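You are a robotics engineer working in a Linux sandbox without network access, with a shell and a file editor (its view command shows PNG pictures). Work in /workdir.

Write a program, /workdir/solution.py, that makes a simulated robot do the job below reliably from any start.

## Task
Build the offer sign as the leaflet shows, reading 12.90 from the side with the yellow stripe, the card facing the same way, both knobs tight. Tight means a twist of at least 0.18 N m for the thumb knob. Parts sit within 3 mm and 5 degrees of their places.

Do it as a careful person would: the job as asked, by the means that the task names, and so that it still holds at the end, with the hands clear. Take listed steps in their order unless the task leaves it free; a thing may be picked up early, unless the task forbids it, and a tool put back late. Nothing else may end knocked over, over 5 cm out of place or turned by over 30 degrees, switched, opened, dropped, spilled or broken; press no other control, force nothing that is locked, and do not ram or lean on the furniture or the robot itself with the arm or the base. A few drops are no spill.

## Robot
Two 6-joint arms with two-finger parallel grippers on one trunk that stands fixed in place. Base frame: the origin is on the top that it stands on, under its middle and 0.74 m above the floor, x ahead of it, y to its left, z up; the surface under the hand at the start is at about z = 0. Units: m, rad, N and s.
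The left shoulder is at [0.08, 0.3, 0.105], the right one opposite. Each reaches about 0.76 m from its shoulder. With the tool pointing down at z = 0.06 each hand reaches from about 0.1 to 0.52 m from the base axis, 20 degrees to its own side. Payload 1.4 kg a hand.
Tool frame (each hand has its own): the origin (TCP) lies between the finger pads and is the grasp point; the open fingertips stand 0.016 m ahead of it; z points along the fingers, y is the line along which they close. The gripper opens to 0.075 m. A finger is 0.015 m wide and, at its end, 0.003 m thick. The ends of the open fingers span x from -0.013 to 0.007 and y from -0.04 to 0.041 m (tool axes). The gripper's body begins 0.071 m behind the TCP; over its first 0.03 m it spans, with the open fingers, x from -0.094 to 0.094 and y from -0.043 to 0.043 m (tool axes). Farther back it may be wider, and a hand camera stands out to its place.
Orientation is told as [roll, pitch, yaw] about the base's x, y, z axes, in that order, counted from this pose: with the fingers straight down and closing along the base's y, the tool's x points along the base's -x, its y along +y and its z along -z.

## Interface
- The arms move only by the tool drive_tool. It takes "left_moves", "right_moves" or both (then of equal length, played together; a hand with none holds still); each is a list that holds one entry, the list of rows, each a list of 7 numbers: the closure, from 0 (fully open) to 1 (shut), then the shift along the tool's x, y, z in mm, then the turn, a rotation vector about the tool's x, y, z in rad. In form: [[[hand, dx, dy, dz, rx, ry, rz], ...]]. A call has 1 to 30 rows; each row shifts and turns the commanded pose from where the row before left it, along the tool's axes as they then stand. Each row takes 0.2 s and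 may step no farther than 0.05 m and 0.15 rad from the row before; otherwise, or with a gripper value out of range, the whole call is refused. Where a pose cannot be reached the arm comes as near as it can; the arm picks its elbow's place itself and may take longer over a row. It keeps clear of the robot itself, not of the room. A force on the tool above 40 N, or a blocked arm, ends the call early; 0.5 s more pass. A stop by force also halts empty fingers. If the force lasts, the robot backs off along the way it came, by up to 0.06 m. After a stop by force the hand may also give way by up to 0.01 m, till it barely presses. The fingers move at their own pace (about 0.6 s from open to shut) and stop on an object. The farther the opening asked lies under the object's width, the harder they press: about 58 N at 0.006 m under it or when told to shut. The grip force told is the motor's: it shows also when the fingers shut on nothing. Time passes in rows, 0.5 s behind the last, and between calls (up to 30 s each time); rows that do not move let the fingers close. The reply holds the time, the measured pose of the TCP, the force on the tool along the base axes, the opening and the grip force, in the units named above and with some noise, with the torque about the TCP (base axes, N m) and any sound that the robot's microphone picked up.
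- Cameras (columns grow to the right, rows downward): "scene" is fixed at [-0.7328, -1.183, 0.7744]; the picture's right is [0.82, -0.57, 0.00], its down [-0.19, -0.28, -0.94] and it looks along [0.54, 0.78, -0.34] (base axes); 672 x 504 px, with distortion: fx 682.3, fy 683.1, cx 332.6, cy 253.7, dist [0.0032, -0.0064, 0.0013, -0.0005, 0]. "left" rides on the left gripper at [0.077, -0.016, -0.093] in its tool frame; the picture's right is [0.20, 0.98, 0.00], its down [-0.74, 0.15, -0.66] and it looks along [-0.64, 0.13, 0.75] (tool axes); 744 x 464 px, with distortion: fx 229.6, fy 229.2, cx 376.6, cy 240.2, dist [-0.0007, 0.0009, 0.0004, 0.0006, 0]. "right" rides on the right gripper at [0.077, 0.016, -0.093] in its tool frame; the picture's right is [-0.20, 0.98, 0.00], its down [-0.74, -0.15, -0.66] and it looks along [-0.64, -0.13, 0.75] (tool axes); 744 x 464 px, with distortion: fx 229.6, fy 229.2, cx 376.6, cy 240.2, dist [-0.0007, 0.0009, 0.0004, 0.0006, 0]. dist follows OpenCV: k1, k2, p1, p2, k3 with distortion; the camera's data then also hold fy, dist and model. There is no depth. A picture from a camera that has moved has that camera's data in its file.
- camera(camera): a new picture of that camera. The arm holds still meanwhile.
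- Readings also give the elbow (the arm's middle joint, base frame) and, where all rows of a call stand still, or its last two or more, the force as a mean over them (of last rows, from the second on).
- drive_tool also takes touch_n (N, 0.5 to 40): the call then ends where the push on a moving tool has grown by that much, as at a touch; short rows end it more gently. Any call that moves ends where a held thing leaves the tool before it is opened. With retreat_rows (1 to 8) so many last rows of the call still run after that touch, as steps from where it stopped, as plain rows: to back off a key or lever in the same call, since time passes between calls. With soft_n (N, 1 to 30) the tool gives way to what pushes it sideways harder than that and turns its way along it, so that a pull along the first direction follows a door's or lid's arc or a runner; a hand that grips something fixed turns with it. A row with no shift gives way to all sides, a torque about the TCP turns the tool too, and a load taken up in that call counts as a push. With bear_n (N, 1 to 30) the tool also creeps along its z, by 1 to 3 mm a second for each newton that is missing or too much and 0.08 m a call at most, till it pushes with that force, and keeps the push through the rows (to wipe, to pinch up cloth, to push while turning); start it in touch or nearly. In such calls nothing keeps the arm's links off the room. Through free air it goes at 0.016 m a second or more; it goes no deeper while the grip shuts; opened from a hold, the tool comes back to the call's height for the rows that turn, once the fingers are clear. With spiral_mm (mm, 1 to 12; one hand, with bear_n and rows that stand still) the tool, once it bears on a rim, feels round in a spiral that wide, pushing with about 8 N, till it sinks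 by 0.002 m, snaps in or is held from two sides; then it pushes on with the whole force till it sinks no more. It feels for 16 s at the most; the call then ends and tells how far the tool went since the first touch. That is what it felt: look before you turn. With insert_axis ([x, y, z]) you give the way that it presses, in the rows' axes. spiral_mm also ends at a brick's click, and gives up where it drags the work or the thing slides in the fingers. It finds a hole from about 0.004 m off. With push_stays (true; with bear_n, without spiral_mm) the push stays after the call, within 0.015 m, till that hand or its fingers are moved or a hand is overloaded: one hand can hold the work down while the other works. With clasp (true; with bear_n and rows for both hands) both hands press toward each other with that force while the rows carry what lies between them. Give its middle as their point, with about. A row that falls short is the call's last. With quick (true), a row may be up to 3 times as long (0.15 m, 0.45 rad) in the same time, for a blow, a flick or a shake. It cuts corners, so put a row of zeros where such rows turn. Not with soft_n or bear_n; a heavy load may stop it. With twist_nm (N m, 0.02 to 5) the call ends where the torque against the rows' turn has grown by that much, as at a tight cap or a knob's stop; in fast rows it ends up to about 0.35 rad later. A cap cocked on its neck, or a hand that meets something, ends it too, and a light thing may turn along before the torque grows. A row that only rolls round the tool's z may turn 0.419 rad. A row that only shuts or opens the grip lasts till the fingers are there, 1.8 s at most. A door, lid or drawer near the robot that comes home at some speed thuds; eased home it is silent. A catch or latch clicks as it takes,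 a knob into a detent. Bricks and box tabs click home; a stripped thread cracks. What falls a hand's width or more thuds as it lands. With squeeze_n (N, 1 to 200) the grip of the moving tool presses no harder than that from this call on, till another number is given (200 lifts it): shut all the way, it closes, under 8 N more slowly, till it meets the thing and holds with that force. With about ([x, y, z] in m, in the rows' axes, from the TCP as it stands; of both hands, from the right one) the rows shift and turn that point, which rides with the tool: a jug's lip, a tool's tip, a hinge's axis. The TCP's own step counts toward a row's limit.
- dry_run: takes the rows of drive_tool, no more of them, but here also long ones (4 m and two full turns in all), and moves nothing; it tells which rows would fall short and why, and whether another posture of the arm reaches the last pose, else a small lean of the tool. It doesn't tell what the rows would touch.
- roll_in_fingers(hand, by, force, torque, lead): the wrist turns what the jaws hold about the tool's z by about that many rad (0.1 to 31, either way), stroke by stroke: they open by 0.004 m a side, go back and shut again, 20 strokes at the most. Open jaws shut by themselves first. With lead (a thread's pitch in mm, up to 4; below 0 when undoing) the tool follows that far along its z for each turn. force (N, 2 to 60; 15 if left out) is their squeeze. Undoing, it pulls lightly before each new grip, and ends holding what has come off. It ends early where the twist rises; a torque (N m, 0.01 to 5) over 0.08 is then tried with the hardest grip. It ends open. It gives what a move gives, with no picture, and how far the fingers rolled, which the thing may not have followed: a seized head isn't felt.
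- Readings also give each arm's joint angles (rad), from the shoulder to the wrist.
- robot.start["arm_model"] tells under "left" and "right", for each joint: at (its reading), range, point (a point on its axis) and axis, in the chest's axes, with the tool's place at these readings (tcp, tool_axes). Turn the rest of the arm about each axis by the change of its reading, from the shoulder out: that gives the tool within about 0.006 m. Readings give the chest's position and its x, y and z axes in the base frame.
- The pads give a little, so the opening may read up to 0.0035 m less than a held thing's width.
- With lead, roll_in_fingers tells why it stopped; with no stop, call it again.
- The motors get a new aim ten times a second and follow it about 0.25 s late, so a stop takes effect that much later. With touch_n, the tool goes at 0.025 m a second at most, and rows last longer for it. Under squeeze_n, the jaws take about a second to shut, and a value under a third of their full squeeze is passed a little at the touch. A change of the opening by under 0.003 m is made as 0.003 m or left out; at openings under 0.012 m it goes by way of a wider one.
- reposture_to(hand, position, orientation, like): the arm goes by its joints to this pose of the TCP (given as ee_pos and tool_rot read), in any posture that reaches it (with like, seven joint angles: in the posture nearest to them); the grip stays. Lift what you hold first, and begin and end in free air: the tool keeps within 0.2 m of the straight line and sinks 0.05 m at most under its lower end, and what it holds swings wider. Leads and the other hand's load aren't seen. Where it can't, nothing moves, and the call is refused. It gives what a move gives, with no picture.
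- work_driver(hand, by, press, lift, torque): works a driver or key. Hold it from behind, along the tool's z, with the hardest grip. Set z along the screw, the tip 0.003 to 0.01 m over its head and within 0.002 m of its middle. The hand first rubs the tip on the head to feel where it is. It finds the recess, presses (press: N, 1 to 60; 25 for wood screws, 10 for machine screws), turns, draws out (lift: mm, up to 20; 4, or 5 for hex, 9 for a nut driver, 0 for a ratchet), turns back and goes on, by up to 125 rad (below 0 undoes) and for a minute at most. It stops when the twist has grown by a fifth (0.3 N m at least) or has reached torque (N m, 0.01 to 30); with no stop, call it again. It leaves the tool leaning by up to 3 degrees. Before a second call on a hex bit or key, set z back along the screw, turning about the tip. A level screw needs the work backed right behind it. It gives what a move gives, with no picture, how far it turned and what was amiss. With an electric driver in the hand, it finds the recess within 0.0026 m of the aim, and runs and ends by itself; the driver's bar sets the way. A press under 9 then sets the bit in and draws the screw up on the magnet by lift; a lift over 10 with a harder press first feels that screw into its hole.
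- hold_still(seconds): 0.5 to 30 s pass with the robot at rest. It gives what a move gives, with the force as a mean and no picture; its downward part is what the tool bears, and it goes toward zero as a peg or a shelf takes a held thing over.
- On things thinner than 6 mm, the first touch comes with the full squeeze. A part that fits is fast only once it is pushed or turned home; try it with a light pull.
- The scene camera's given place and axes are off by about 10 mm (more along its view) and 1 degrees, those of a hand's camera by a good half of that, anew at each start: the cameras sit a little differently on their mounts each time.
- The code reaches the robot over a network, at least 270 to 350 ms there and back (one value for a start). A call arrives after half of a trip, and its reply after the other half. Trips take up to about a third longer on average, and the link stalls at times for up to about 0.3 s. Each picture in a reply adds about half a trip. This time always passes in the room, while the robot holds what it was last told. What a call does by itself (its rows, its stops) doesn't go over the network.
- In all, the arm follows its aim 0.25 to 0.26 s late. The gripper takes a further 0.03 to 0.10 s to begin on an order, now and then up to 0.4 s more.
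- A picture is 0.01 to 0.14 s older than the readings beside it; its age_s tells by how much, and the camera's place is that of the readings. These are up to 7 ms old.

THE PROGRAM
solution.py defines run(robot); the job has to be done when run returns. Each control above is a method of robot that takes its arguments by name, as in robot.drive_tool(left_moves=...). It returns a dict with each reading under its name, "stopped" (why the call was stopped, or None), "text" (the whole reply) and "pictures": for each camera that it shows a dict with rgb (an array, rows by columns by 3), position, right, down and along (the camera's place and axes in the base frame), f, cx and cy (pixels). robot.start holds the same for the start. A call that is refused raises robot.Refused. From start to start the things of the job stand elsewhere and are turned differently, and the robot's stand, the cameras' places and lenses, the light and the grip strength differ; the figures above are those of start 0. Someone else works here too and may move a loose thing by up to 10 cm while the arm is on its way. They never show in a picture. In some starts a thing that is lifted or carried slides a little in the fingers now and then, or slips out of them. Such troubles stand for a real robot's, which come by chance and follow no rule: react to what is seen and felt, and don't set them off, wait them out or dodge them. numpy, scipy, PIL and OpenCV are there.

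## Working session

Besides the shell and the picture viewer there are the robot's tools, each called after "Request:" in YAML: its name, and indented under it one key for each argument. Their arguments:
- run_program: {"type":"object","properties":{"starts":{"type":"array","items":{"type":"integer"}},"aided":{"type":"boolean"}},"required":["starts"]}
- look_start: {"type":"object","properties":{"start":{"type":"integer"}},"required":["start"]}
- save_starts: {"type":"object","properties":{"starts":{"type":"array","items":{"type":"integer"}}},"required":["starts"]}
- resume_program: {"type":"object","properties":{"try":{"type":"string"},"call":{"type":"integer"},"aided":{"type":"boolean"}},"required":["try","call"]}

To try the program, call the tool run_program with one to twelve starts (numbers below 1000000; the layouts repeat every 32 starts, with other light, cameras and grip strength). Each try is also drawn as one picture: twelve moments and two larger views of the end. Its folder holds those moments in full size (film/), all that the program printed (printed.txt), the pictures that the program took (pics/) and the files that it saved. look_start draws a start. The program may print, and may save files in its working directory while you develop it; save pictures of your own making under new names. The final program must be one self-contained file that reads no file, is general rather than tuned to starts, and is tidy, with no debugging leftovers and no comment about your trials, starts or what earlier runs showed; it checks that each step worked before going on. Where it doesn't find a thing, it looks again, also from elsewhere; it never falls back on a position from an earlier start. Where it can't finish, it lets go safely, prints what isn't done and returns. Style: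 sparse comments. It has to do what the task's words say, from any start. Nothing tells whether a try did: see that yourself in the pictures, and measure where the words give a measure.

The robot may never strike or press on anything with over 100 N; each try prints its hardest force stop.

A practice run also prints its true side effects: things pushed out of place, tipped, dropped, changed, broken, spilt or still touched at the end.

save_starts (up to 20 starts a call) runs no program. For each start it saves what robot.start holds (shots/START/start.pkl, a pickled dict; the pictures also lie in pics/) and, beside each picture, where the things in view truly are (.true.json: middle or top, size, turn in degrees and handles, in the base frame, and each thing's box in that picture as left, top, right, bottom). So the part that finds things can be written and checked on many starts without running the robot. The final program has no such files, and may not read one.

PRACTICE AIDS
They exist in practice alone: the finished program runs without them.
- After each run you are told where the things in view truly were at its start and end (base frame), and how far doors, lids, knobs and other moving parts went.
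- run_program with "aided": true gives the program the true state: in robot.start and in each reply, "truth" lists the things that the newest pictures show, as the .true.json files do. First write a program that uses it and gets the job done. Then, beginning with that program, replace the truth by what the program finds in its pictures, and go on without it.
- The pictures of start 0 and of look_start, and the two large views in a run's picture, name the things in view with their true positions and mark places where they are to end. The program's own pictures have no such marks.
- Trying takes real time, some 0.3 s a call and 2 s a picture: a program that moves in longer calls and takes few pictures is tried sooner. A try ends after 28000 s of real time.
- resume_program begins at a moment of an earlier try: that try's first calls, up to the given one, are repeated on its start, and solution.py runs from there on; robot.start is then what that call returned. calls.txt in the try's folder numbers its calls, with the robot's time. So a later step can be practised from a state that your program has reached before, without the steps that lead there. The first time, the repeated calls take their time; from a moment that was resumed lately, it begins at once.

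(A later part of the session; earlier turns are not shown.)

View /workdir/view/a.png

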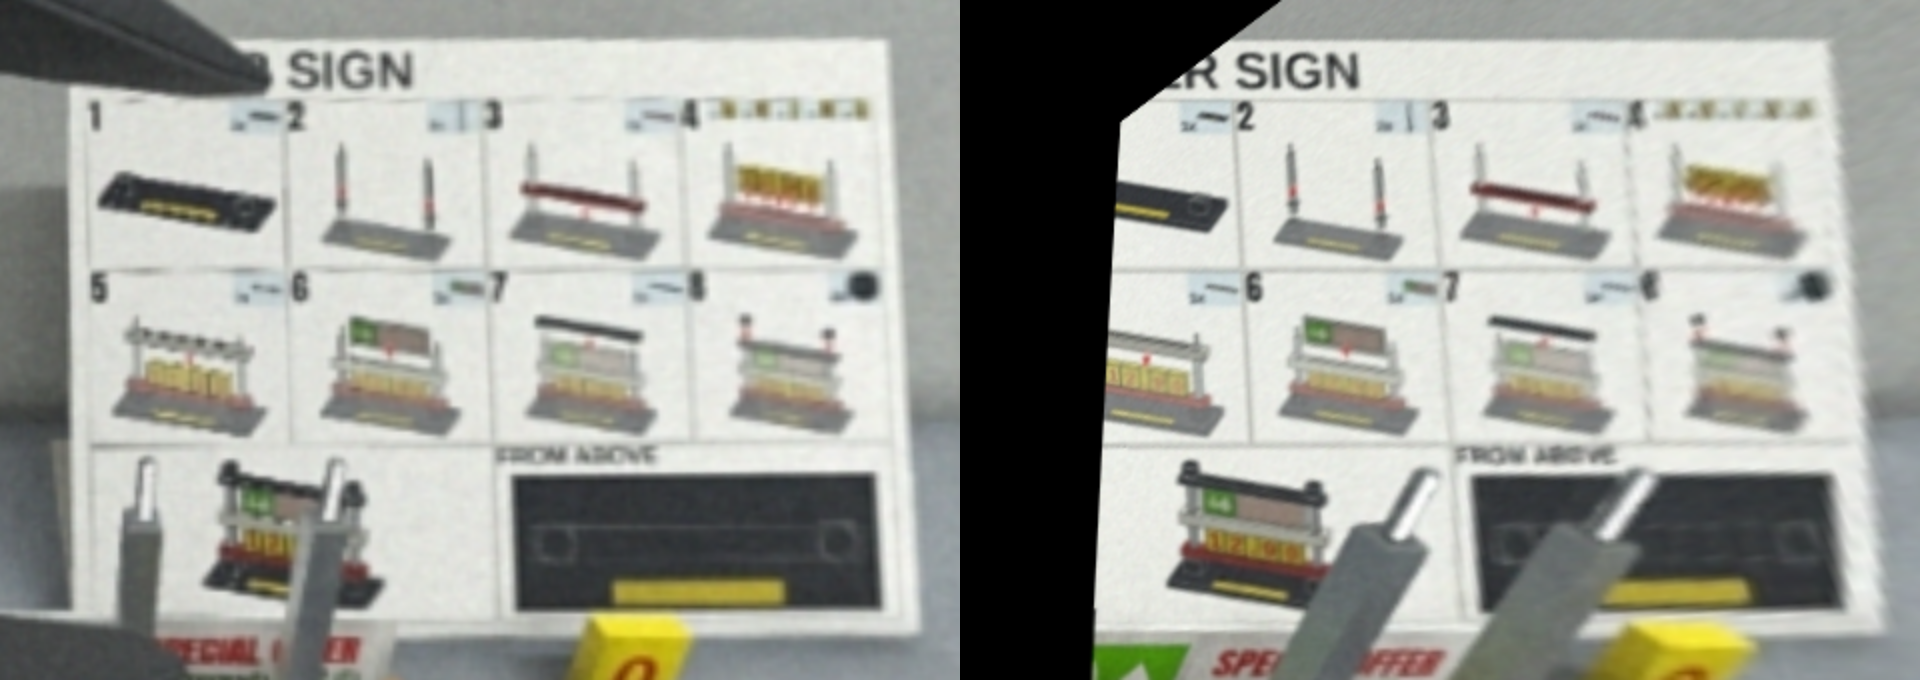

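```bash
cd /workdir && python - <<'E'
import sys;sys.path.insert(0,'tools')
from ed import *
rep('c_','''LEAFLET = (Shape((420, 2, 297), WHITE).box((420, 2, 297))''','''LEAFLET = (Shape((420, 2, 297), WHITE).box((420, 2, 297)).patch((101, -1, 47), (183, 67), -EY, DARK)''')
rep('f_','fits += share * ((values * weights).sum(1) - fits)','fits += share * ((np.clip(values, 0, 1) * weights).sum(1) - fits)')
E
cd dev; cat > v21.py <<'E'
from off import *
D={};[D.update(pickle.load(open(f,'rb'))) for f in glob.glob('/workdir/data/cams?.pkl')]
for s,rows in D.items():
    job=restore(latest(s,'survey.pkl'));G=job.base.T@inv(tpose([t for t in job.truth if t['name']=='sign base'][0]));ps=[]
    T0=G@tpose([t for t in job.truth if 'leaflet' in t['name']][0])
    for r in rows:
        p=[p for p in job.pictures if p.arm.name==r['arm'] and np.allclose(p.q,r['q'])][0];p.free;p.pose=(lambda c:lambda:c)(G@r['cam']);ps.append(p)
    T=T0@frame((0,-0.0295,0),LEAFLET_LEAN);bx=job.boxes([job.leaflet])
    for k in(1,.5,.2,.1):
        os_=[o for o in (Outline(p,LEAFLET,T,bx) for p in ps) if len(o.points)>30];T=edge_search(os_,T,np.diag([.006,.006,.003,.04,.003,.01])**2*k*k)
    res={}
    for o in os_:
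        u,n,J=o.project(T);d,w=o.nearest_edges(u,n,3)
        for e,a,di,wi in zip(o.edge,J[:,:3]@axes(T),d,w): res.setdefault(e,[]).append((di/a[0 if abs(LEAFLET.edges[e,2]-LEAFLET.edges[e,5])>.01 else 2]*1000) if wi>.5 else np.nan)
    P=inv(T0)@T;print(s,r1(pos(P)),np.round(log_rot(axes(P)),3),'foot z',r1(apply(T,[0,0,-.1485])[2]),{int(e):round(float(np.nanmedian(v)),1) for e,v in res.items() if len(v)>40 and e>=12})
print(np.round(LEAFLET.edges[12:,:6]*1000))
E
python v21.py 2>&1 | grep -v Warn
```

```text
18 [-0.2, -26.1, 1.0] [-0.474 -0.003  0.007] foot z 1.9 {12: -0.3, 13: -0.6, 14: -0.9, 15: 0.3}
19 [0.1, -25.9, 1.1] [-0.47   0.007 -0.006] foot z 1.7 {12: -0.6, 13: -1.0, 14: -0.4, 15: 0.1}
20 [-0.4, -26.2, 1.3] [-0.473 -0.01   0.003] foot z 2.1 {12: -0.9, 13: -1.8, 14: -2.1, 15: 1.3}
12 [-0.6, -24.6, -0.6] [-0.472 -0.004 -0.004] foot z 0.2 {12: 1.1, 13: -0.6, 14: 0.3, 15: 0.4}
13 [5.1, -28.5, -1.9] [-0.472 -0.011  0.005] foot z -1.2 {12: 0.0, 14: -0.5, 15: 1.1}
16 [-1.3, -25.9, 0.6] [-0.473 -0.008 -0.005] foot z 1.4 {12: -0.8, 13: -1.2, 14: -0.1, 15: 0.8}
30 [-2.0, -24.9, 1.1] [-0.483 -0.01  -0.004] foot z 2.6 {12: -1.1, 13: -1.1, 14: -2.0, 15: 1.8}
[[  10.   -1. -135.  192.   -1. -135.]
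 [ 192.   -1. -135.  192.   -1.  -68.]
 [ 192.   -1.  -68.   10.   -1.  -68.]
 [  10.   -1.  -68.   10.   -1. -135.]]
```

```bash
cd /workdir && python - <<'E'
import sys;sys.path.insert(0,'tools')
from ed import *
rep('c_','.patch((101, -1, 47), (183, 67), -EY, DARK)','.patch((100.5, -1, 47), (181, 65), -EY, DARK)')
rep('j1','if score > 0.45 and missing and vacant(shape, T):','if score > 0.38 and missing and vacant(shape, T):')
sub('j1','    def place_leaflet(self','    def find_all(','''    def best_hit(self, thing, groups, pictures):
        """The score and pose of the best match among groups of rough poses."""
        views, hits = [self.open_view(picture) for picture in pictures], []
        for poses in groups:
            T, score = self.polish(thing.shape, poses, pictures, views)
            T = self.sharpen(thing.shape, T, pictures)
            hits.append((score * self.support(thing, T, pictures), T, poses))
        note(thing.name, [hit[0] for hit in hits], None)
        return max(hits, key=lambda hit: hit[0])

    def place_leaflet(self, pictures):
        spots = grid(np.arange(-0.3, 0.5, 0.025), np.arange(0.2, 0.42, 0.025), [-0.018])
        poses = self.base.T @ frame(spots) @ LEAFLET.resting(LEAFLET_LEAN)
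        score, T, _ = self.best_hit(self.leaflet, np.array_split(poses, 6), pictures)
        if score > 0.15:
            self.settle_on(self.leaflet, T, pictures, [0.004, 0.004, 0.002, 0.005, 0.005, 0.02])

    def green_seen(self, T, pictures):
        """How much of the green picture on its front a card at T shows."""
        spots, total = apply(T, CARD.badge[1][:, :3]) - 0.001 * T[:3, 1], 0
        for picture in pictures:
            camera = picture.pose()
            facing = ramp(unit(pos(camera) - pos(T)) @ -T[:3, 1], 0.1, 0.4)
            green = picture.tint(GREEN, picture.pixels(apply(inv(camera), spots)))
            total += facing * (in_sight(picture, spots, self.boxes([self.card])) * (green - 0.2)).mean()
        return total

    def fill_holder(self, pictures):
        """Place what still stands in the holder; the card tells which way round that is."""
        turns = frame(R=rot(2, np.array([0, np.pi])))
        groups = [way @ frame(IN_HOLDER[CARD][0]) @ turns for way in self.holder.T @ turns]
        poses = self.best_hit(self.card, groups, pictures)[2]
        self.holder.T = poses[0] @ inv(frame(IN_HOLDER[CARD][0]))
        note("green", [self.green_seen(T, pictures) for T in poses], None)
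        self.settle_on(self.card, max(poses, key=lambda T: self.green_seen(T, pictures)), pictures, STANDING)
        for post, place in zip(self.posts, IN_HOLDER[POST]):
            if post in self.stowed:
                self.settle_on(post, self.holder.T @ frame(place), pictures, STANDING)

''')
rep('j1','''1, self.take_in)
        self.unseen = []
''','''1, self.take_in)
        self.unseen = UNSEEN[1:] if self.leaflet.T is None else []
''')
rep('j1','''        self.unseen = [block((-0.8, 0.8), (-0.3, 0.5), (-0.1, 0.155 if stowed else 0.035))]''','''        self.unseen = self.unseen + [block((-0.8, 0.8), (-0.3, 0.5), (-0.1, 0.155 if stowed else 0.035))]''')
rep('j1','''        finally:
            self.unseen = []''','''        finally:
            self.unseen.pop()''')
E
cd dev; sed -i "s/else: o.append('%s%s'%(w,np.round(v,2)))/else: o.append('%s%s'%(w,np.round(100*np.array(v)).astype(int).tolist()))/; s/if w\[:3\]=='hit':/if w[:8]=='hit tile' and 'rail' not in w: continue\n        if w[:3]=='hit':/" v14.py; export OMP_NUM_THREADS=1 OPENBLAS_NUM_THREADS=1; (python v14.py 12 13 16 30 >/tmp/o1 2>&1 & python v14.py 18 19 20 >/tmp/o2 2>&1; wait); cat /tmp/o1 /tmp/o2 | grep -v ' r1 '
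```

```text
   leaflet[4, 4, 7, 41, 52, 18] ho59 card[11, 55] green[90, 0] TI81 CA80 TO89 TO18! kn64 kn55
   30s []
   leaflet[7, 6, 14, 53, 21, 7] ho60 card[55, 18] green[226, 0] TI90 CA75 TO93 kn72 kn64
   30s []
   leaflet[3, 5, 5, 12, 41, 23] ho56 card[17, 48] green[161, 0] TI82 CA81 CA0! TO83 TO0! kn63
   28s [('thumb knob', [63.0, 173.0, 0.0])]
   leaflet[5, 7, 11, 41, 41, 18] ho52 card[16, 44] green[141, 0] TI59 CA58 TO72 TO7! kn67 kn61
   31s [('figure two tile', [3.0, 3.0, 0.0]), ('thumb knob', [-3.0, 3.0, -0.0])]
   leaflet[5, 4, 13, 41, 35, 10] ho56 card[35, 52] green[125, 0] TI71 CA54 TO88 TO20! kn66 kn62 kn0!
   27s []
   leaflet[3, 10, 58, 54, 10, 4] ho60 card[13, 44] green[108, 0] TI87 CA71 TO79 TO2! kn65 kn58
   31s []
   leaflet[1, 5, 5, 39, 52, 19] ho66 card[46, 16] green[147, 0] TI84 CA66 TO71 TO34! TO23! TO16! kn67 kn57 kn29! kn15!
   32s []
```

```bash
cd /workdir/dev; cat > v22.py <<'E'
from v17 import *
job=restore(latest(16,'cover.pkl'));sol.note=lambda *a:None;recal(job);job.find_all(job.pictures)
K=[T for sh,T in true_items(job) if sh is KNOB];print([r1(pos(T)) for T in K],[r1(pos(k.T)) for k in job.knobs if k.T is not None])
for k in job.knobs: k.T=None
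for T,s in job.hunt(KNOB,job.pictures,job.on_bench,pos(job.base.T@BENCH[0]),.65,UPRIGHT,10): print(r1(pos(T)),round(s,2),round(job.support(job.knobs[0],job.sharpen(KNOB,T,job.pictures),job.pictures),2))
sheet([lines(p,[(KNOB,T)],5,pos(T),60) for T in K for p in job.nearest_views(T,job.pictures,6)],6)
E
python v22.py
```

```text
[[195.7, 99.6, 10.0], [132.2, -73.6, 10.0]] [[194.5, 99.5, 10.1], [132.0, -73.7, 10.1]]
[218.3, -324.8, 10.0] 0.71 0.71
[145.7, 80.7, 10.0] 0.85 0.34
[146.6, 16.8, 10.0] 0.84 0.47
[139.3, 124.1, 10.0] 0.77 0.36
[195.3, 100.5, 10.0] 0.88 0.67
[134.7, 181.1, 10.0] 0.77 0.47
[136.0, -70.5, 10.0] 0.77 0.66
[3.9, -376.5, 10.0] 0.77 0.27
[526.0, -476.5, 10.0] 0.54 0.0
[69.9, -521.2, 10.0] 0.8 0.53
```

View /workdir/view/a.png

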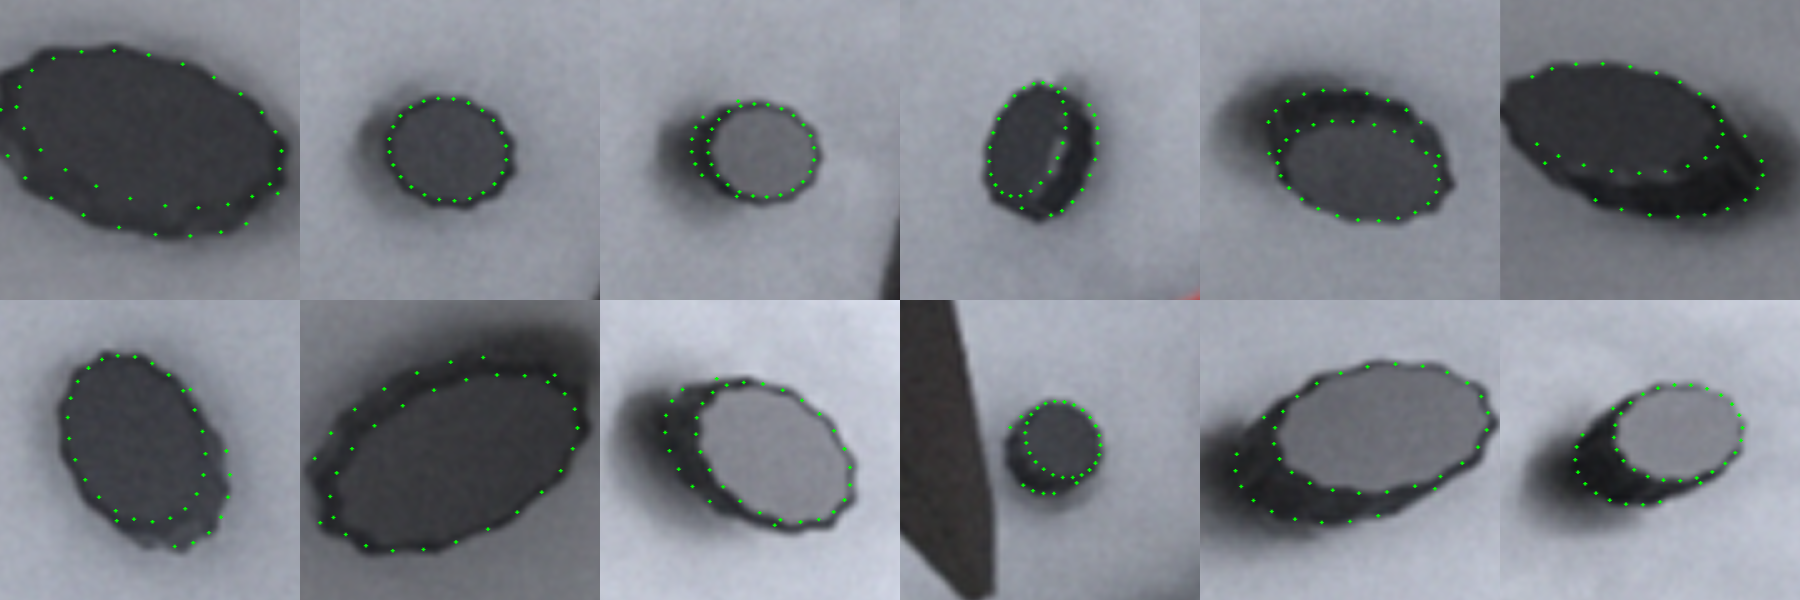

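```bash
cd /workdir && python - <<'E'
import sys;sys.path.insert(0,'tools')
from ed import *
sub('j1','    def cover(','    def best_hit(','''    def cover(self, centre, radius, times, use):
        """Take and use pictures till every spot of the bench within radius has shown well, so many times."""
        steps = np.arange(-radius, radius, min(radius / 4, 0.055))
        points = np.c_[centre[:2] + grid(steps, steps), np.full(len(steps) ** 2, 0.015)]
        points = points[self.vacant(points) & (norm(points[:, :2] - centre[:2]) < radius)
                        & (np.minimum(*(norm(points - arm.home) for arm in self.arms)) < 0.8)]

        def quality(shown, rays):
            return shown * ramp(norm(rays), 0.7, 0.35) * ramp(unit(rays)[..., 2], 0.25, 0.55)

        def covered(picture):
            return quality(in_sight(picture, points, self.boxes()), pos(picture.pose()) - points)

        def merit(shown, rays, q):
            fresh = np.prod([ramp(norm(q - old.q), 0.1, 0.8) for old in self.pictures if old.arm is arm], 0)
            return 3 * fresh * np.clip(wanted, 0, quality(shown, rays)).mean(1)

        wanted = np.full(len(points), times) - sum(map(covered, self.pictures))
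        for arm in sorted(self.arms, key=lambda arm: norm(arm.home - centre)):
            for _ in range(9):
                q, worth = self.viewpoint(arm, points, merit)
                if worth < 0.1:
                    break
                self.go(arm, q)
                use(self.snap(arm))
                wanted = wanted - covered(self.pictures[-1])
            self.park(arm)

    def assign(self, things, shapes, pictures, centre, radius, turns=UPRIGHT):
        """Give the things that are not placed yet the best of the hits for these shapes."""
        missing, hits = [thing for thing in things if thing.T is None], []

        def fits_in(shape, T):
            return self.vacant(apply(T, grid(np.linspace(-0.4, 0.4, 9), [0], [0]) * shape.size)).all()

        for shape in shapes if missing else ():
            missing[0].shape = shape
            for T, score in self.hunt(shape, pictures, self.vacant, centre, radius, turns, len(missing) + 5):
                if score > 0.4 and fits_in(shape, T):
                    T = self.sharpen(shape, T, pictures)
                    hits.append((score * self.support(missing[0], T, pictures), T, shape))
        for score, T, shape in sorted(hits, key=lambda hit: -hit[0]):
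            note("hit %s %s" % (things[0].name, np.round(pos(T), 3)), score, None)
            if score > 0.38 and missing and fits_in(shape, T):
                missing[0].shape = shape
                self.settle_on(missing.pop(0), T, pictures)

''')
rep('j1','''    def first_looks(self):''','''    def vacant(self, points):
        return self.on_bench(points) & (gaps_to_boxes(points, 0, self.boxes()) > 0.004)

    def first_looks(self):''')
sub('j1','        self.cover(pos(self.base.T @ BENCH[0]), 0.7, 2, calibration.add)','        self.unseen = UNSEEN[1:]','''        self.cover(pos(self.base.T @ BENCH[0]), 0.7, 3, calibration.add)
        self.pin(self.base)
        self.find_all(self.pictures)
        for times in (4, 6):
            if len(self.known()) < len(self.things):
                self.cover(pos(self.base.T @ BENCH[0]), 0.7, times, self.take_in)
                self.find_all(self.pictures)
''')
rep('j1','''            for radius in (0.17, 0.17, 0.35, 0.8):
                self.cover(centre, radius, 3 if radius < 0.2 else 2, self.take_in)''','''            for radius, times in ((0.17, 2.5), (0.17, 5), (0.35, 3), (0.8, 3)):
                self.cover(centre, radius, times, self.take_in)''')
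# the camera's place on the hand, from a picture at rest
sub('i_','        self.take(robot.start)','    def take(self','''        self.take(robot.start)
        reply = self.take(robot.hold_still(seconds=1.5))
        self.tool_from_camera = {arm: inv(camera_told(robot.camera(camera=arm.name)["pictures"][arm.name]))
                                 @ pose_told(reply, arm.name) for arm in arms}

''')
E
sed -n 1,25p src/i_drive.py; cat runs/023_start13/printed.txt | tail -3; python - <<'E'
import sys;sys.path.insert(0,'/workdir/dev')
from off import *
job=restore(latest(13));T=[T for sh,T in true_items(job) if sh is LEAFLET][0];print(r1(between(T,job.leaflet.T)))
for p in job.pictures:
    c,r=p.arm.balls(p.q,.075);print(p.arm.name[0],r1(gaps_to_boxes(c,r,job.leaflet.boxes(T)).min()),end=' ')
E
grep -n "" runs/023_start13/calls.txt | tail -12 | cut -c1-150
```

```text
# ---------------------------------------------------------------- driving

class Driver:
    """Sends joint paths as rows, leading each joint by the lag that its friction causes."""

    def __init__(self, robot, arms):
        self.robot, self.arms = robot, arms
        self.take(robot.start)
        reply = self.take(robot.hold_still(seconds=1.5))
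        self.tool_from_camera = {arm: inv(camera_told(robot.camera(camera=arm.name)["pictures"][arm.name]))
                                 @ pose_told(reply, arm.name) for arm in arms}

    def take(self, reply):
        for arm in self.arms:
            arm.read(reply)
        return reply

    def picture(self, arm):
        shot = self.robot.camera(camera=arm.name)["pictures"][arm.name]
        arm.read_pose(camera_told(shot) @ self.tool_from_camera[arm])
        return Picture(arm, self.arms, shot)

    def anchor(self, arm, q):
        """Rows only add to the commanded pose; this sets it outright."""
        T = shifted(chain(q)[2], arm.home)
cpu 52 calls 82 pics 19 BAD [('card rail', [-0.0, 13.0, -0.0])]
[59.9, -10.9, -1.2, -0.9, 6.9, 23.9]
l 35.0 l 35.0 l 35.0 r 35.0 r 35.0 r 35.0 r 35.0 r 35.0 r 35.0 r 35.0 r 35.0 r 35.0 r 35.0 r 35.0 r 35.0 l 35.0 l 35.0 r 35.0 r -1.4 71:71 222.6 s drive_tool
72:72 226.6 s drive_tool
73:73 234.7 s drive_tool
74:74 235.2 s camera
75:75 240.1 s drive_tool
76:76 240.4 s camera
77:77 247.3 s drive_tool
78:78 251.4 s drive_tool
79:79 277.2 s drive_tool
80:80 277.6 s camera
81:81 282.8 s drive_tool
82:82 283.1 s camera
```

```bash
cd /workdir && python - <<'E'
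import sys;sys.path.insert(0,'tools')
from ed import *
rep('a_','''    """A step did not work out; the job looks again and tries anew."""
''','''    """A step did not work out; the job looks again and tries anew."""


class Astray(Trouble):
    """A thing is not where it was taken to be."""

    def __init__(self, thing):
        super().__init__(f"the {thing.name} is not where it was")
        self.thing = thing
''')
rep('e_','''        self.T, self.arm = None, None
''','''        self.T, self.arm, self.slack = None, None, None
''')
rep('e_','''    """A part with its pose: in the tool's frame while an arm holds it, else in the room's."""
''','''    """A part with its pose: in the tool's frame while an arm holds it, else in the room's.

    slack spans the jumps that it may make unseen, by sliding in the fingers or by being pushed.
    """
''')
sub('e_','    def put(self','    def pin(','''    def put(self, thing, T, spread=ON_TABLE, arm=None, pivot=None):
        thing.T, thing.arm, thing.slack = T, arm, None
        self.cov[thing.slots] = self.cov[:, thing.slots] = 0
        self.loosen(thing, thing.scatter(spread, pivot))

    def loosen(self, thing, cov):
        self.cov[np.ix_(thing.slots, thing.slots)] += cov

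''')
rep('e_','''    def boxes(self, T=None):''','''    def scatter(self, spread, pivot=None):
        """The covariance of a shift, and of a turn about pivot, by so much."""
        moves = twists(np.eye(3), np.zeros(3) if pivot is None else pivot - pos(self.T)) * spread
        return moves @ moves.T

    def boxes(self, T=None):''')
rep('e_',"ON_TABLE = np.array([4, 4, 0.2, 2, 2, 80]) * 1e-3\n","ON_TABLE = np.array([6, 6, 0.2, 2, 2, 80]) * 1e-3\n")
sub('g_','    def track(self','    def take_in(','''    def track(self, picture, thing, need=0.55):
        """Measure a thing where it is expected. Gives the share of its edges found, None if it is hidden."""
        J = self.seen_from(picture, thing)
        cov = J @ self.cov @ J.T
        fit = self.fit(picture, thing, cov)
        if fit is None:
            return None
        surprise = fit.pull @ np.linalg.pinv(fit.information + fit.information @ cov @ fit.information, 1e-9) @ fit.pull
        support = fit.support * (surprise < 40)
        if thing.slack is not None and support < 0.7:
            jump = self.fit(picture, thing, cov + J[:, thing.slots] @ thing.slack @ J[:, thing.slots].T)
            if jump.support > max(fit.support + 0.15 * (support > 0), need + 0.07):
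                self.loosen(thing, thing.slack)
                fit, support = jump, jump.support
        if support >= need:
            self.correct(J, fit.information, fit.pull)
        return support

''')
rep('g_','''    def take_in(self, picture, things=None):
        self.wander(picture.arm, picture.q)
        return {thing: self.track(picture, thing) for thing in things or self.known()}
''','''    def take_in(self, picture, things=None):
        self.wander(picture.arm, picture.q)
        things = sorted(things or self.known(), key=lambda thing: thing.slack is not None)
        return {thing: self.track(picture, thing) for thing in things}
''')
rep('g_','''            self.odd = oddness
''','')
# routes stay high where they can
rep('h_','''ROOMY = 0.035
''','''LOW_THINGS = block((-1, 1), (-1, 1), (-0.1, 0.045))
ROOMY = 0.035
''')
rep('h_','''        room = clear(ends)

''','''        if clear(ends, boxes=[LOW_THINGS]).min() > 0.014:
            boxes.append(LOW_THINGS)
        room = clear(ends)

''')
rep('h_','''        if self.base.T is None:
            return FIXTURES
''','''        if self.base.T is None:
            return list(FIXTURES)
''')
sub('i_','        for part in np.array_split(rows','    def follow(','''        for part in np.array_split(rows, -(-len(rows) // 30)):
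            try:
                stopped = self.take(self.robot.drive_tool(**{arm.name + "_moves": [part.tolist()]}, **options))["stopped"]
            except self.robot.Refused as refusal:
                stopped = refusal
            if stopped or arm.has_lost():
                self.anchor(arm, arm.q)
                raise Astray(arm.held) if arm.has_lost() else Trouble(f"the {arm.name} arm stopped: {stopped}")

''')
rep('b_','''        self.gap, self.closure, self.held = FULL_GAP, 0.0, None
''','''        self.gap, self.closure, self.held, self.held_gap = FULL_GAP, 0.0, None, 0.0

    def has_lost(self):
        return self.held is not None and self.gap < 0.45 * self.held_gap
''')
rep('i_','''    def take(self, reply):
        for arm''','''    def take(self, reply):
        self.reply = reply
        for arm''')
rep('i_','''        self.robot, self.arms = robot, arms
        self.take(robot.start)
        reply = self.take(robot.hold_still(seconds=1.5))
''','''        self.robot, self.arms, self.reply = robot, arms, None
        self.take(robot.hold_still(seconds=1.5))
''')
rep('i_','@ pose_told(reply, arm.name) for','@ pose_told(self.reply, arm.name) for')
rep('i_','def follow(self, arm, goals, push=None, rest=2):','def follow(self, arm, goals, push=None, rest=2, **options):')
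rep('i_','(0 if push is None else push), rest)','(0 if push is None else push), rest, **options)')
# grasp costs for any grasps
rep('k_','''    def hold_costs(self, arm, thing, path, among=slice(None)):
        """What it costs to hold a thing with each of the grasps all along a path; inf if it can't be."""
        grasps, boxes = grasps_of(thing.shape), self.obstacles([thing])
        tools = path[..., None, :, :] @ grasps.poses[among]
        widths = np.broadcast_to(grasps.widths[among], tools.shape[1:-2]).ravel()
''','''    def hold_costs(self, arm, thing, path, among=slice(None)):
        """What it costs to hold a thing with each of the grasps all along a path; inf if it can't be."""
        grasps, boxes = grasps_of(thing.shape), self.obstacles([thing])
        poses, widths = (inv(thing.T)[None], arm.gap) if thing.arm else (grasps.poses[among], grasps.widths[among])
        tools = path[..., None, :, :] @ poses
        widths = np.broadcast_to(widths, tools.shape[1:-2]).ravel()
''')
sub('j1','    def find_again(self',None,'''    def find_again(self, thing, guesses=()):
        """Look for a thing that is no longer where it was: at the poses guessed, nearby, then everywhere."""
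        centre, stowed = pos(thing.pose()), self.stowed if thing is self.holder else []
        for lost in [thing, *stowed]:
            lost.T = lost.arm = None
        for arm in self.arms:
            self.park(arm)
        heights = [0.05] + [pos(T)[2] + thing.shape.size[2] / 2 for T in guesses] + [0.165] * len(stowed)
        self.unseen = self.unseen + [(inv(self.base.T) @ frame(centre * [1, 1, 0]), np.r_[0.2, 0.2, max(heights) - 0.01])]
        self.pictures = []
        try:
            for radius, times in ((0.17, 2.5), (0.17, 5), (0.35, 3), (0.8, 3)):
                self.cover(centre, radius, times, self.take_in)
                share, T = max(((self.support(thing, T, self.pictures, STANDING), T) for T in guesses),
                               key=lambda hit: hit[0], default=(0, None))
                note("guess", share, None)
                if share < 0.7:
                    self.assign([thing], [thing.shape], self.pictures, centre, radius, rests_of(thing.shape))
                if thing.T is None and share > 0.55:
                    self.settle_on(thing, T, self.pictures, STANDING)
                if thing.T is not None:
                    return self.fill_holder(self.pictures) if stowed else None
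        finally:
            self.unseen.pop()
''')
rep('g_','''    def support(self, thing, T, pictures):''','''    def support(self, thing, T, pictures, spread=FOUND):''')
rep('g_','self.put(thing, T, FOUND)','self.put(thing, T, spread)')
rep('j1','if self.holder.T is not None and self.card.T is None:','if self.holder.T is not None and self.card.T is None:')
E
cat > src/m_handle.py <<'E'
# ---------------------------------------------------------------- picking up and putting down

IN_HAND = np.array([1.5, 0.3, 1.5, 10, 30, 10]) * 1e-3
SLIDING = np.array([6, 0.3, 6, 15, 130, 15]) * 1e-3
SEATED = np.array([1, 0.7, 1, 10, 5, 10]) * 1e-3
UNSEATED = np.array([2, 2, 4, 40, 25, 25]) * 1e-3
PADS = frame(TIP)


def foot_points(shape):
    return grid([-0.5, 0.5], [0], [-0.5]) * shape.size


class Handler(Grasper):
    """Takes parts up and brings them to their seats, guided by the cameras."""

    def __init__(self, robot):
        super().__init__(robot)
        self.built, self.trusted = [], set()

    def stand_off(self, arm, T, lift):
        """A posture that keeps the tool by about lift above T."""
        inward = unit((arm.home - pos(T)) * [1, 1, 0])
        ways = np.array([EZ, EZ + 0.5 * inward, EZ + inward, 0.6 * EZ, 0.6 * EZ + inward, 0.3 * EZ])
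        q = arm.solve(shifted(T, lift * ways))
        q = q[within_limits(q)]
        q = q[self.clearance(arm, q, arm.gap, self.obstacles([arm.held]), self.load_of(arm)) > 0.015]
        return q[0] if len(q) else arm.solve(T)

    def check_table(self, arm, target):
        """Look whether the target, and the loose things about it, are still in their places."""
        loose = [thing for thing in self.known() if thing not in (self.base, self.leaflet, *self.built, *self.stowed)
                 and thing.T[2, 3] < 0.03 and norm(pos(thing.T) - pos(target.T)) < 0.13 + thing.shape.size[0] / 2]
        for thing in loose:
            thing.slack = thing.scatter(ON_TABLE)
        shares = self.look(arm)
        note("check", [-1 if shares[thing] is None else shares[thing] for thing in [target] + loose], target)
        for thing in loose:
            thing.slack = None
        for thing in loose:
            if shares[thing] is not None and shares[thing] < (0.35 if thing is target else 0.2):
                if thing not in self.trusted:
                    raise Astray(thing)

    def approach(self, arm, thing, grasp):
        """Bring the open fingers around a thing, looking at it on the way."""
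        def entry():
            T = self.way_out(arm, thing, thing.T, thing.T @ grasp, arm.gap)
            if T is None:
                raise Trouble(f"no way in to the {thing.name}")
            return T

        self.go(arm, self.stand_off(arm, entry(), max(0.075 - apply(entry(), TIP)[2], 0.03)))
        self.check_table(arm, thing)
        self.go(arm, arm.solve(entry()))
        self.check_table(arm, thing)
        self.drive.line(arm, thing.T @ grasp, push=0)

    def fetch(self, thing, plan):
        arm, drive = plan.arm, self.drive
        self.park(self.other(arm))
        drive.grip(arm, plan.width + OPENING)
        self.approach(arm, thing, plan.grasp)
        note("at", self.look(arm)[thing], thing)
        drive.settle(arm, thing.T @ plan.grasp, TIP[None], 0.0012, tries=3)
        drive.grip(arm, 0, 30 if thing in (self.card, *self.tiles) else 200)
        note("gap", arm.gap, None)
        if not max(plan.width - 0.005, plan.width / 3) < arm.gap < plan.width + 0.003:
            drive.grip(arm, max(plan.width, arm.gap) + OPENING)
            self.withdraw(arm, thing)
            raise Astray(thing)
        slip = between(PADS, inv(arm.tool()) @ thing.T @ plan.grasp @ PADS) * [1, 0, 1, 0, 1, 0]
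        self.put(thing, nudged(PADS, slip) @ inv(plan.grasp @ PADS), IN_HAND, arm, TIP)
        arm.held, arm.held_gap, thing.slack = thing, arm.gap, thing.scatter(SLIDING, TIP)
        self.stowed = [each for each in self.stowed if each is not thing]
        drive.line(arm, shifted(arm.tool(), LIFT[0]))
        note("lifted", self.look(arm)[thing], thing)

    def watch(self, arm, seat):
        """Bring the other arm's camera to where it sees the held thing meet its seat, across this arm's view."""
        thing, watcher = arm.held, self.other(arm)
        corners = grid([-0.5, 0, 0.5], [-0.5, 0.5], [0]) * (thing.shape.size + 0.004) - thing.shape.size[2] / 2 * EZ
        points = np.vstack(apply(seat.poses()[[0, 1]], corners))
        own_ray = unit(pos(arm.tool() @ arm.lens()) - points.mean(0))

        def merit(shown, rays, q):
            ray = rays.mean(1)
            return (3 * np.minimum(2 * shown.mean(1), 0.7 + 0.3 * shown.mean(1)) * ramp(norm(ray), 0.75, 0.2)
                    * (0.3 + 0.7 * norm(np.cross(unit(ray), own_ray))) * ramp(unit(ray)[:, 2], 1.2, 0.7)
                    * ramp(pos(watcher.tool(q))[:, 2], 0.04, 0.16))

        centres, radii = arm.balls(self.drive.reach(arm, seat.poses()[[0, -1]] @ inv(thing.T)), FULL_GAP)
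        taboo = [(frame(centre), np.full(3, radius))
                 for balls in centres for centre, radius in zip(balls, radii) if radius > 0.015]
        self.drive.grip(watcher, FULL_GAP)
        q, worth = self.viewpoint(watcher, points, merit, [thing], taboo)
        note("watch", worth, None)
        if worth > 0.3:
            self.go(watcher, q)

    def look_with_both(self, arm, thing):
        shares = [self.look(each)[thing] for each in (self.other(arm), arm)]
        note("both", [-1 if share is None else share for share in shares], thing)
        return max(share or 0 for share in shares)

    def align(self, arm, seat):
        thing = arm.held
        points = foot_points(thing.shape)
        for _ in range(4):
            self.look_with_both(arm, thing)
            T = seat.poses()[0]
            if norm((apply(thing.pose(), points) - apply(T, points)) * [1, 1, 0.3]).max() < 0.0009:
                break
            self.drive.settle(arm, T @ inv(thing.T), apply(thing.T, points), 0.0007)

    def above(self, arm, T):
        """How far the held thing's foot is above where it would be at T."""
        points = foot_points(arm.held.shape)
        return (apply(arm.held.pose(), points) - apply(T, points))[:, 2].mean()

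    def wiggle(self, arm, T, radius, depth=0.004):
        """Circle the held thing about its place, bearing down lightly, so that it drops in where it fits."""
        thing = arm.held
        level = shifted(T, (self.above(arm, T) - depth) * EZ)
        angles = np.arange(29) * np.pi / 4 + RNG.uniform(0, 2 * np.pi)
        size = np.interp(np.arange(29), [0, 20, 24, 28], [0.2, 1, 1, 0]) * radius
        moves = np.zeros((29, 6))
        moves[:, :3] = size[:, None] * rot(2, angles)[..., 0] * [0.5 if thing in self.tiles else 1, 1, 1] @ axes(T).T
        moves[:, 5] = size * np.sin(0.37 * angles) * min(1 / thing.shape.size[0], 12)
        self.drive.follow(arm, self.drive.reach(arm, nudged(level, moves) @ inv(thing.T)), push=0, rest=1)

    def lower(self, arm, seat):
        thing = arm.held
        for k in range(1, len(seat.path)):
            T = seat.poses()[k]
            self.drive.line(arm, shifted(T, -0.002 * EZ * (seat.path[k, 2] == 0)) @ inv(thing.T), 0.002, push=0)
            note("down %.3f" % seat.path[k][2], self.above(arm, T), thing)
            for radius in (0.002, 0.0035, 0.005, None):
                if self.above(arm, T) < 0.003:
                    break
                if radius is None:
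                    raise Trouble(f"the {thing.name} does not go in")
                self.wiggle(arm, T, radius)
                note(" wiggled", self.above(arm, T), thing)
        self.look_with_both(arm, thing)
        if self.above(arm, seat.poses()[-1]) > 0.004:
            raise Trouble(f"the {thing.name} has slid in the fingers")
        if thing in self.tiles:
            self.drive.settle(arm, seat.poses()[-1] @ inv(thing.T), pos(thing.T)[None], 0.0012, tries=3)

    def back_out(self, arm, seat):
        """Lift the held thing straight off a seat that it is on."""
        way = pos(seat.poses()[0]) - pos(arm.held.pose())
        if norm(way[:2]) < 0.015 and way[2] > 0.002:
            self.drive.line(arm, shifted(arm.tool(), way[2] * EZ), 0.003, push=0)

    def withdraw(self, arm, thing):
        T = self.way_out(arm, thing, thing.T, arm.tool(), arm.gap, alone=False)
        self.drive.line(arm, shifted(arm.tool(), -0.025 * arm.tool()[:3, 2]) if T is None else T)

    def release(self, arm, T, spread):
        thing, arm.held = arm.held, None
        self.put(thing, T, spread)
        self.drive.grip(arm, arm.gap + OPENING + 0.002)
        self.withdraw(arm, thing)

    def insert(self, arm, seat):
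        """Put the held thing into its seat, let go, and see that it has stayed there."""
        thing = arm.held
        self.back_out(arm, seat)
        self.go(arm, self.stand_off(arm, seat.poses()[0] @ inv(thing.T), 0.025))
        self.watch(arm, seat)
        self.look_with_both(arm, thing)
        self.go(arm, self.drive.reach(arm, [seat.poses()[0] @ inv(thing.T)])[0])
        self.align(arm, seat)
        self.lower(arm, seat)
        self.release(arm, seat.place(), SEATED)
        thing.slack = thing.scatter(UNSEATED)
        share = self.look_with_both(arm, thing)
        thing.slack = None
        if share < 0.45:
            raise Astray(thing)

    def set_down(self, arm, seat):
        thing = arm.held
        self.go(arm, self.stand_off(arm, seat.poses()[0] @ inv(thing.T), 0.02))
        note("over", self.look(arm)[thing], thing)
        self.go(arm, self.drive.reach(arm, [seat.poses()[0] @ inv(thing.T)])[0])
        self.drive.line(arm, shifted(seat.place(), -0.002 * EZ) @ inv(thing.T), 0.003, push=0)
        self.release(arm, seat.place(), ON_TABLE)
        self.check_table(arm, thing)
E
cat > src/p_knobs.py <<'E'
# ---------------------------------------------------------------- turning the knobs

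KNOB_GAP, LIGHT_GRIP, TIGHT = 0.04, 8, 0.32
SINKING = np.array([0.5, 0.5, 0.6, 0, 0, 0]) * 1e-3


class Turner(Handler):
    """Runs a knob down with a grip that slips when it seats, then twists it tight by the wrist's torque."""

    def stroke_for(self, knob):
        """The arm, its grasp and the yaws of the longest clockwise stroke about the knob."""
        boxes, yaws, strokes = self.obstacles([knob]), np.arange(0, -4 * np.pi, -0.1), []
        for arm, tilt in itertools.product(self.arms, np.arange(-0.8, 0.81, 0.1)):
            grasp = frame(0.004 * EZ, rot(1, tilt) @ DOWN) @ frame(-0.009 * EZ)
            q = arm.solve(frame(pos(knob.T), rot(2, yaws)) @ grasp)
            free = within_limits(q, 0.08)
            free[free] = self.clearance(arm, q[free], KNOB_GAP, boxes, working=True, alone=True) > TIGHTEST
            runs = np.split(np.arange(len(yaws)), np.flatnonzero(np.diff(free)) + 1)
            strokes += [(0.1 * len(run) - abs(tilt), arm, grasp, yaws[run]) for run in runs if free[run].sum() > 6]
        if not strokes:
            raise Failure("a knob is out of reach for turning")
        return max(strokes, key=lambda stroke: stroke[0])[1:]

    def twist(self, arm, knob, step):
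        """Turn on about the knob in small steps, giving the wrist's torque about the upright after each."""
        start, centre = arm.tool(), frame(pos(knob.T))
        for k in itertools.count(1):
            goals = self.drive.reach(arm, [centre @ frame(R=rot(2, -step * k)) @ inv(centre) @ start])
            self.drive.follow(arm, goals, push=1e-9)
            arm.goal = goals[-1]
            yield self.drive.reply[arm.name + "_wrist_torque"][2]

    def twists_tight(self, arm, knob, idle, room):
        """Twist the firmly held knob for as long as it resists; whether it took the torque wanted."""
        last = 0
        for k, torque in zip(range(int(room / 0.04)), self.twist(arm, knob, 0.04)):
            note("twist", torque - idle, None)
            if min(torque - idle, last + 0.05) > TIGHT:
                return True
            if k >= 3 and torque - idle < 0.08:
                break
            last = torque - idle
        return False

    def tighten(self, knob):
        (arm, grasp, yaws), drive = self.stroke_for(knob), self.drive
        note("stroke " + arm.name, [yaws[0], yaws[-1], grasp[2, 0]], knob)
        self.park(self.other(arm))
        drive.grip(arm, KNOB_GAP)
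        knob.T = frame(pos(knob.T), rot(2, yaws[0]))
        self.approach(arm, knob, grasp)
        idle, tight = np.median(list(itertools.islice(self.twist(arm, knob, 0.04), 6))[2:]), False
        note("idle", idle, None)

        def tools(angles):
            return frame(pos(knob.T), rot(2, angles)) @ grasp

        drive.line(arm, tools(yaws[0]))
        for turns in np.arange(0, 11, (yaws[0] - yaws[-1]) / 2 / np.pi):
            self.loosen(knob, knob.scatter(SINKING))
            note("turn %.1f" % turns, self.look(arm)[knob], knob)
            drive.settle(arm, tools(yaws[0]), 0.009 * EZ[None], 0.0012, tries=2)
            firm = turns > 4 or knob.T[2, 3] < KNOB_HOME + 0.001
            drive.grip(arm, 0, 200 if firm else LIGHT_GRIP)
            if arm.gap < 0.02:
                drive.grip(arm, KNOB_GAP)
                self.withdraw(arm, knob)
                raise Astray(knob)
            tight = firm and self.twists_tight(arm, knob, idle, min(yaws[0] - yaws[-1], 0.8))
            if tight:
                break
            goals = drive.reach(arm, tools(yaws[2 * firm:]))
            drive.follow(arm, goals, np.array([drive.lead(arm, q, -3 * EZ, TIP) for q in goals]), squeeze_n=LIGHT_GRIP)
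            drive.grip(arm, KNOB_GAP)
            drive.follow(arm, drive.reach(arm, tools(yaws[::-1])))
        drive.grip(arm, KNOB_GAP)
        self.withdraw(arm, knob)
        self.loosen(knob, knob.scatter(SINKING))
        note("turned", self.look(arm)[knob], knob)
        if not tight or knob.T[2, 3] > KNOB_HOME + 0.003:
            raise Trouble("the knob does not tighten")
E
cat > src/r_job.py <<'E'
# ---------------------------------------------------------------- the job

class Builder(Turner):
    """Takes the leaflet's steps in their order, and sorts out what goes wrong on the way."""

    def sits(self, thing, seats):
        """Whether a thing lies in one of the seats."""
        if thing.T is None or thing.arm:
            return False
        errors = np.array([between(seat.place(), thing.T) for seat in seats])
        if thing.shape is KNOB:
            errors[:, 2], errors[:, 5] = np.maximum(errors[:, 2], 0), 0
        return ((abs(errors[:, :3]).max(1) < 0.003) & (norm(errors[:, 3:]) < 0.08)).any()

    def relocate(self, thing, guesses):
        """Find a thing that has been moved, missed or dropped."""
        was = thing.pose()
        if thing.arm:
            arm, thing.arm.held = thing.arm, None
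            self.put(thing, was)
            self.drive.line(arm, shifted(arm.tool(), -0.015 * arm.tool()[:3, 2]))
        for arm in self.arms:
            self.drive.grip(arm, FULL_GAP if arm.gap > 0.07 else arm.gap + 0.003)
        self.find_again(thing, guesses)
        note("found", None, thing)
        if thing.T is not None and norm(pos(thing.T) - pos(was)) < 0.006:
            self.trusted.add(thing)
        if thing.T is not None and thing.name[-1] in PRICE:
            self.read_again(thing)

    def seat_for(self, arm, seats):
        """The seat that suits the way a thing now lies in the fingers; None if none does."""
        costs = [seat.cost + self.hold_costs(arm, arm.held, seat.poses())[0] for seat in seats]
        return seats[np.argmin(costs)] if min(costs, default=np.inf) < np.inf else None

    def put_away(self, arm):
        """Set the held thing down where it rests safely: in the holder if it came from there, else on the table."""
        thing = arm.held
        self.park(self.other(arm))
        seat = self.seat_for(arm, [seat for seat in holder_seats(self.holder, thing.shape)
                                   if all(norm(pos(seat.place()) - pos(each.T)) > 0.02 for each in self.stowed)])
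        if seat:
            self.insert(arm, seat)
            self.stowed.append(thing)
            return
        for turns in (rests_of(thing.shape)[:1], RESTS):
            spots = self.free_spots(thing, turns)
            costs = self.hold_costs(arm, thing, lifted(spots))[:, 0] + 3 * norm(pos(spots) - pos(thing.pose()))
            if costs.min(initial=np.inf) < np.inf:
                return self.set_down(arm, Seat(self.base, inv(self.base.T) @ spots[costs.argmin()], final=False))
        raise Failure(f"there is no place to set the {thing.name} down")

    def carry(self, thing, plan, seats):
        """Bring a thing that has just been lifted to its seat; if it won't go in, set it down again."""
        arm, seat = plan.arm, plan.seat
        for _ in range(4):
            try:
                return self.insert(arm, seat) if seat.final else self.set_down(arm, seat)
            except Trouble as trouble:
                note("trouble: %s" % trouble, None, thing)
                if isinstance(trouble, Astray) or not arm.held:
                    raise
            self.back_out(arm, seat)
            self.loosen(thing, thing.scatter(IN_HAND, TIP))
            self.look_with_both(arm, thing)
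            self.park(self.other(arm))
            seat = self.seat_for(arm, seats)
            if seat is None:
                break
        self.put_away(arm)

    def install(self, thing, seats):
        self.trusted, astray = set(), None
        places = [seat.place() for seat in seats[:1] + holder_seats(self.holder, thing.shape)[::4]]
        for _ in range(14):
            try:
                if astray:
                    lost, astray = astray, None
                    self.relocate(lost, places if lost is thing else [])
                if thing.T is None:
                    raise Failure(f"the {thing.name} is nowhere to be seen")
                if thing.arm:
                    self.put_away(thing.arm)
                if self.sits(thing, seats):
                    if thing.shape is KNOB:
                        self.tighten(thing)
                    return self.built.append(thing)
                plan = self.plan(thing, seats)
                note("plan", None if plan is None else [plan.cost, plan.arm.side, plan.seat.final, plan.seat.path[-1, 2]], thing)
                if plan is None:
                    raise Failure(f"the {thing.name} is out of reach")
                self.fetch(thing, plan)
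                self.carry(thing, plan, seats)
            except Trouble as trouble:
                note("trouble: %s" % trouble, None, thing)
                astray = trouble.thing if isinstance(trouble, Astray) else None
        raise Failure(f"the {thing.name} could not be fitted")

    def fit_rail(self, rail, drops):
        self.install(rail, rail_seats(self.base, rail.shape, drops))
        if rail.T[:3, 0] @ self.base.T[:3, 0] < 0:
            rail.T = rail.T @ frame(R=rot(2, np.pi))

    def fit_pair(self, things, seats_at):
        """Fit two like parts at the sign's two ends, each at the end that it is nearer to."""
        for thing, x in zip(sorted(things, key=lambda thing: pos(thing.T) @ self.base.T[:3, 0]), (-SPAN * MM, SPAN * MM)):
            self.install(thing, seats_at(self.base, x))

    def fit_tiles(self):
        tiles = {tile.name[-1]: tile for tile in self.tiles}
        for mark in ".2910":
            self.install(tiles[mark], tile_seats(self.rails[0], mark))

    def find_parts(self):
        self.survey()
        missing = [thing.name for thing in self.things if thing.T is None and thing not in (self.leaflet, *self.tiles)]
        if missing:
            raise Failure("not to be seen: " + ", ".join(missing))
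        self.read_tiles()

    def steps(self):
        tile_rail, card_rail, top_rail = self.rails
        return [("finding the parts", self.find_parts),
                ("the posts", partial(self.fit_pair, self.posts, post_seats)),
                ("the tile rail", partial(self.fit_rail, tile_rail, (0, 0.01, 0.02, 0.035, 0.06))),
                ("the price", self.fit_tiles),
                ("the card rail", partial(self.fit_rail, card_rail, (0, 0.015))),
                ("the card", lambda: self.install(self.card, card_seats(card_rail))),
                ("the top rail", partial(self.fit_rail, top_rail, (0,))),
                ("the knobs", partial(self.fit_pair, self.knobs, knob_seats))]

    def clear_hands(self):
        for arm in sorted(self.arms, key=lambda arm: arm.held is None):
            if arm.held:
                self.put_away(arm)
            self.park(arm)
E
python - <<'E'
import sys;sys.path.insert(0,'/workdir/tools')
from ed import *
rep('k_','''    def poses(self):
        return self.bearer.T @ shifted(self.local, self.path)
''','''    def place(self):
        return self.bearer.T @ self.local

    def poses(self):
        return self.bearer.T @ shifted(self.local, self.path)
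''')
rep('n_','SHOULDER, STUD_TOP = 0.162, 0.184','SHOULDER, STUD_TOP, KNOB_HOME = 0.162, 0.184, 0.184')
open('/workdir/src/n_seats.py','a').write('''

def holder_seats(holder, shape):
    return [Seat(holder, frame(spot, rot(2, yaw)), rises(0.03, 0.015, 0)) for spot in IN_HOLDER.get(shape, ())
            for yaw in np.arange(0, 4, 1 if shape is POST else 2) * QUARTER]
''')
E
cat > dev/r_all.py <<'E'
def drive_steps(job,robot,first=0):
    t0=time.process_time();steps=job.steps()
    try:
        for k,(name,step) in enumerate(steps):
            if k<first: continue
            say('=====',name,'call',robot.n,'cpu',round(time.process_time()-t0),'clock',robot.last.get('clock'))
            step();dump(job,'s%d.pkl'%k,None if k==0 else 3)
            if k==0: print('BAD',faults(job,list(robot.truth.values())))
        print('DONE')
    except Exception as e:
        print('FAILED in',name,repr(e));say(traceback.format_exc());dump(job,'fail.pkl')
    try: job.clear_hands()
    except Exception as e: print('clear',repr(e));say(traceback.format_exc())
    import resource
    print('cpu',round(time.process_time()-t0),'calls',robot.n,'rss',resource.getrusage(0).ru_maxrss//1024)
def run(robot):
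    robot=Rec(robot);job=JOB[0]=Builder(robot);drive_steps(job,robot)
E
python tools/build.py dev/common.py dev/r_all.py && python -c "
import ast;ast.parse(open('/workdir/solution.py').read())" && python -m pyflakes solution.py 2>&1 | head
```

```text
python3.13: No module named pyflakes
```

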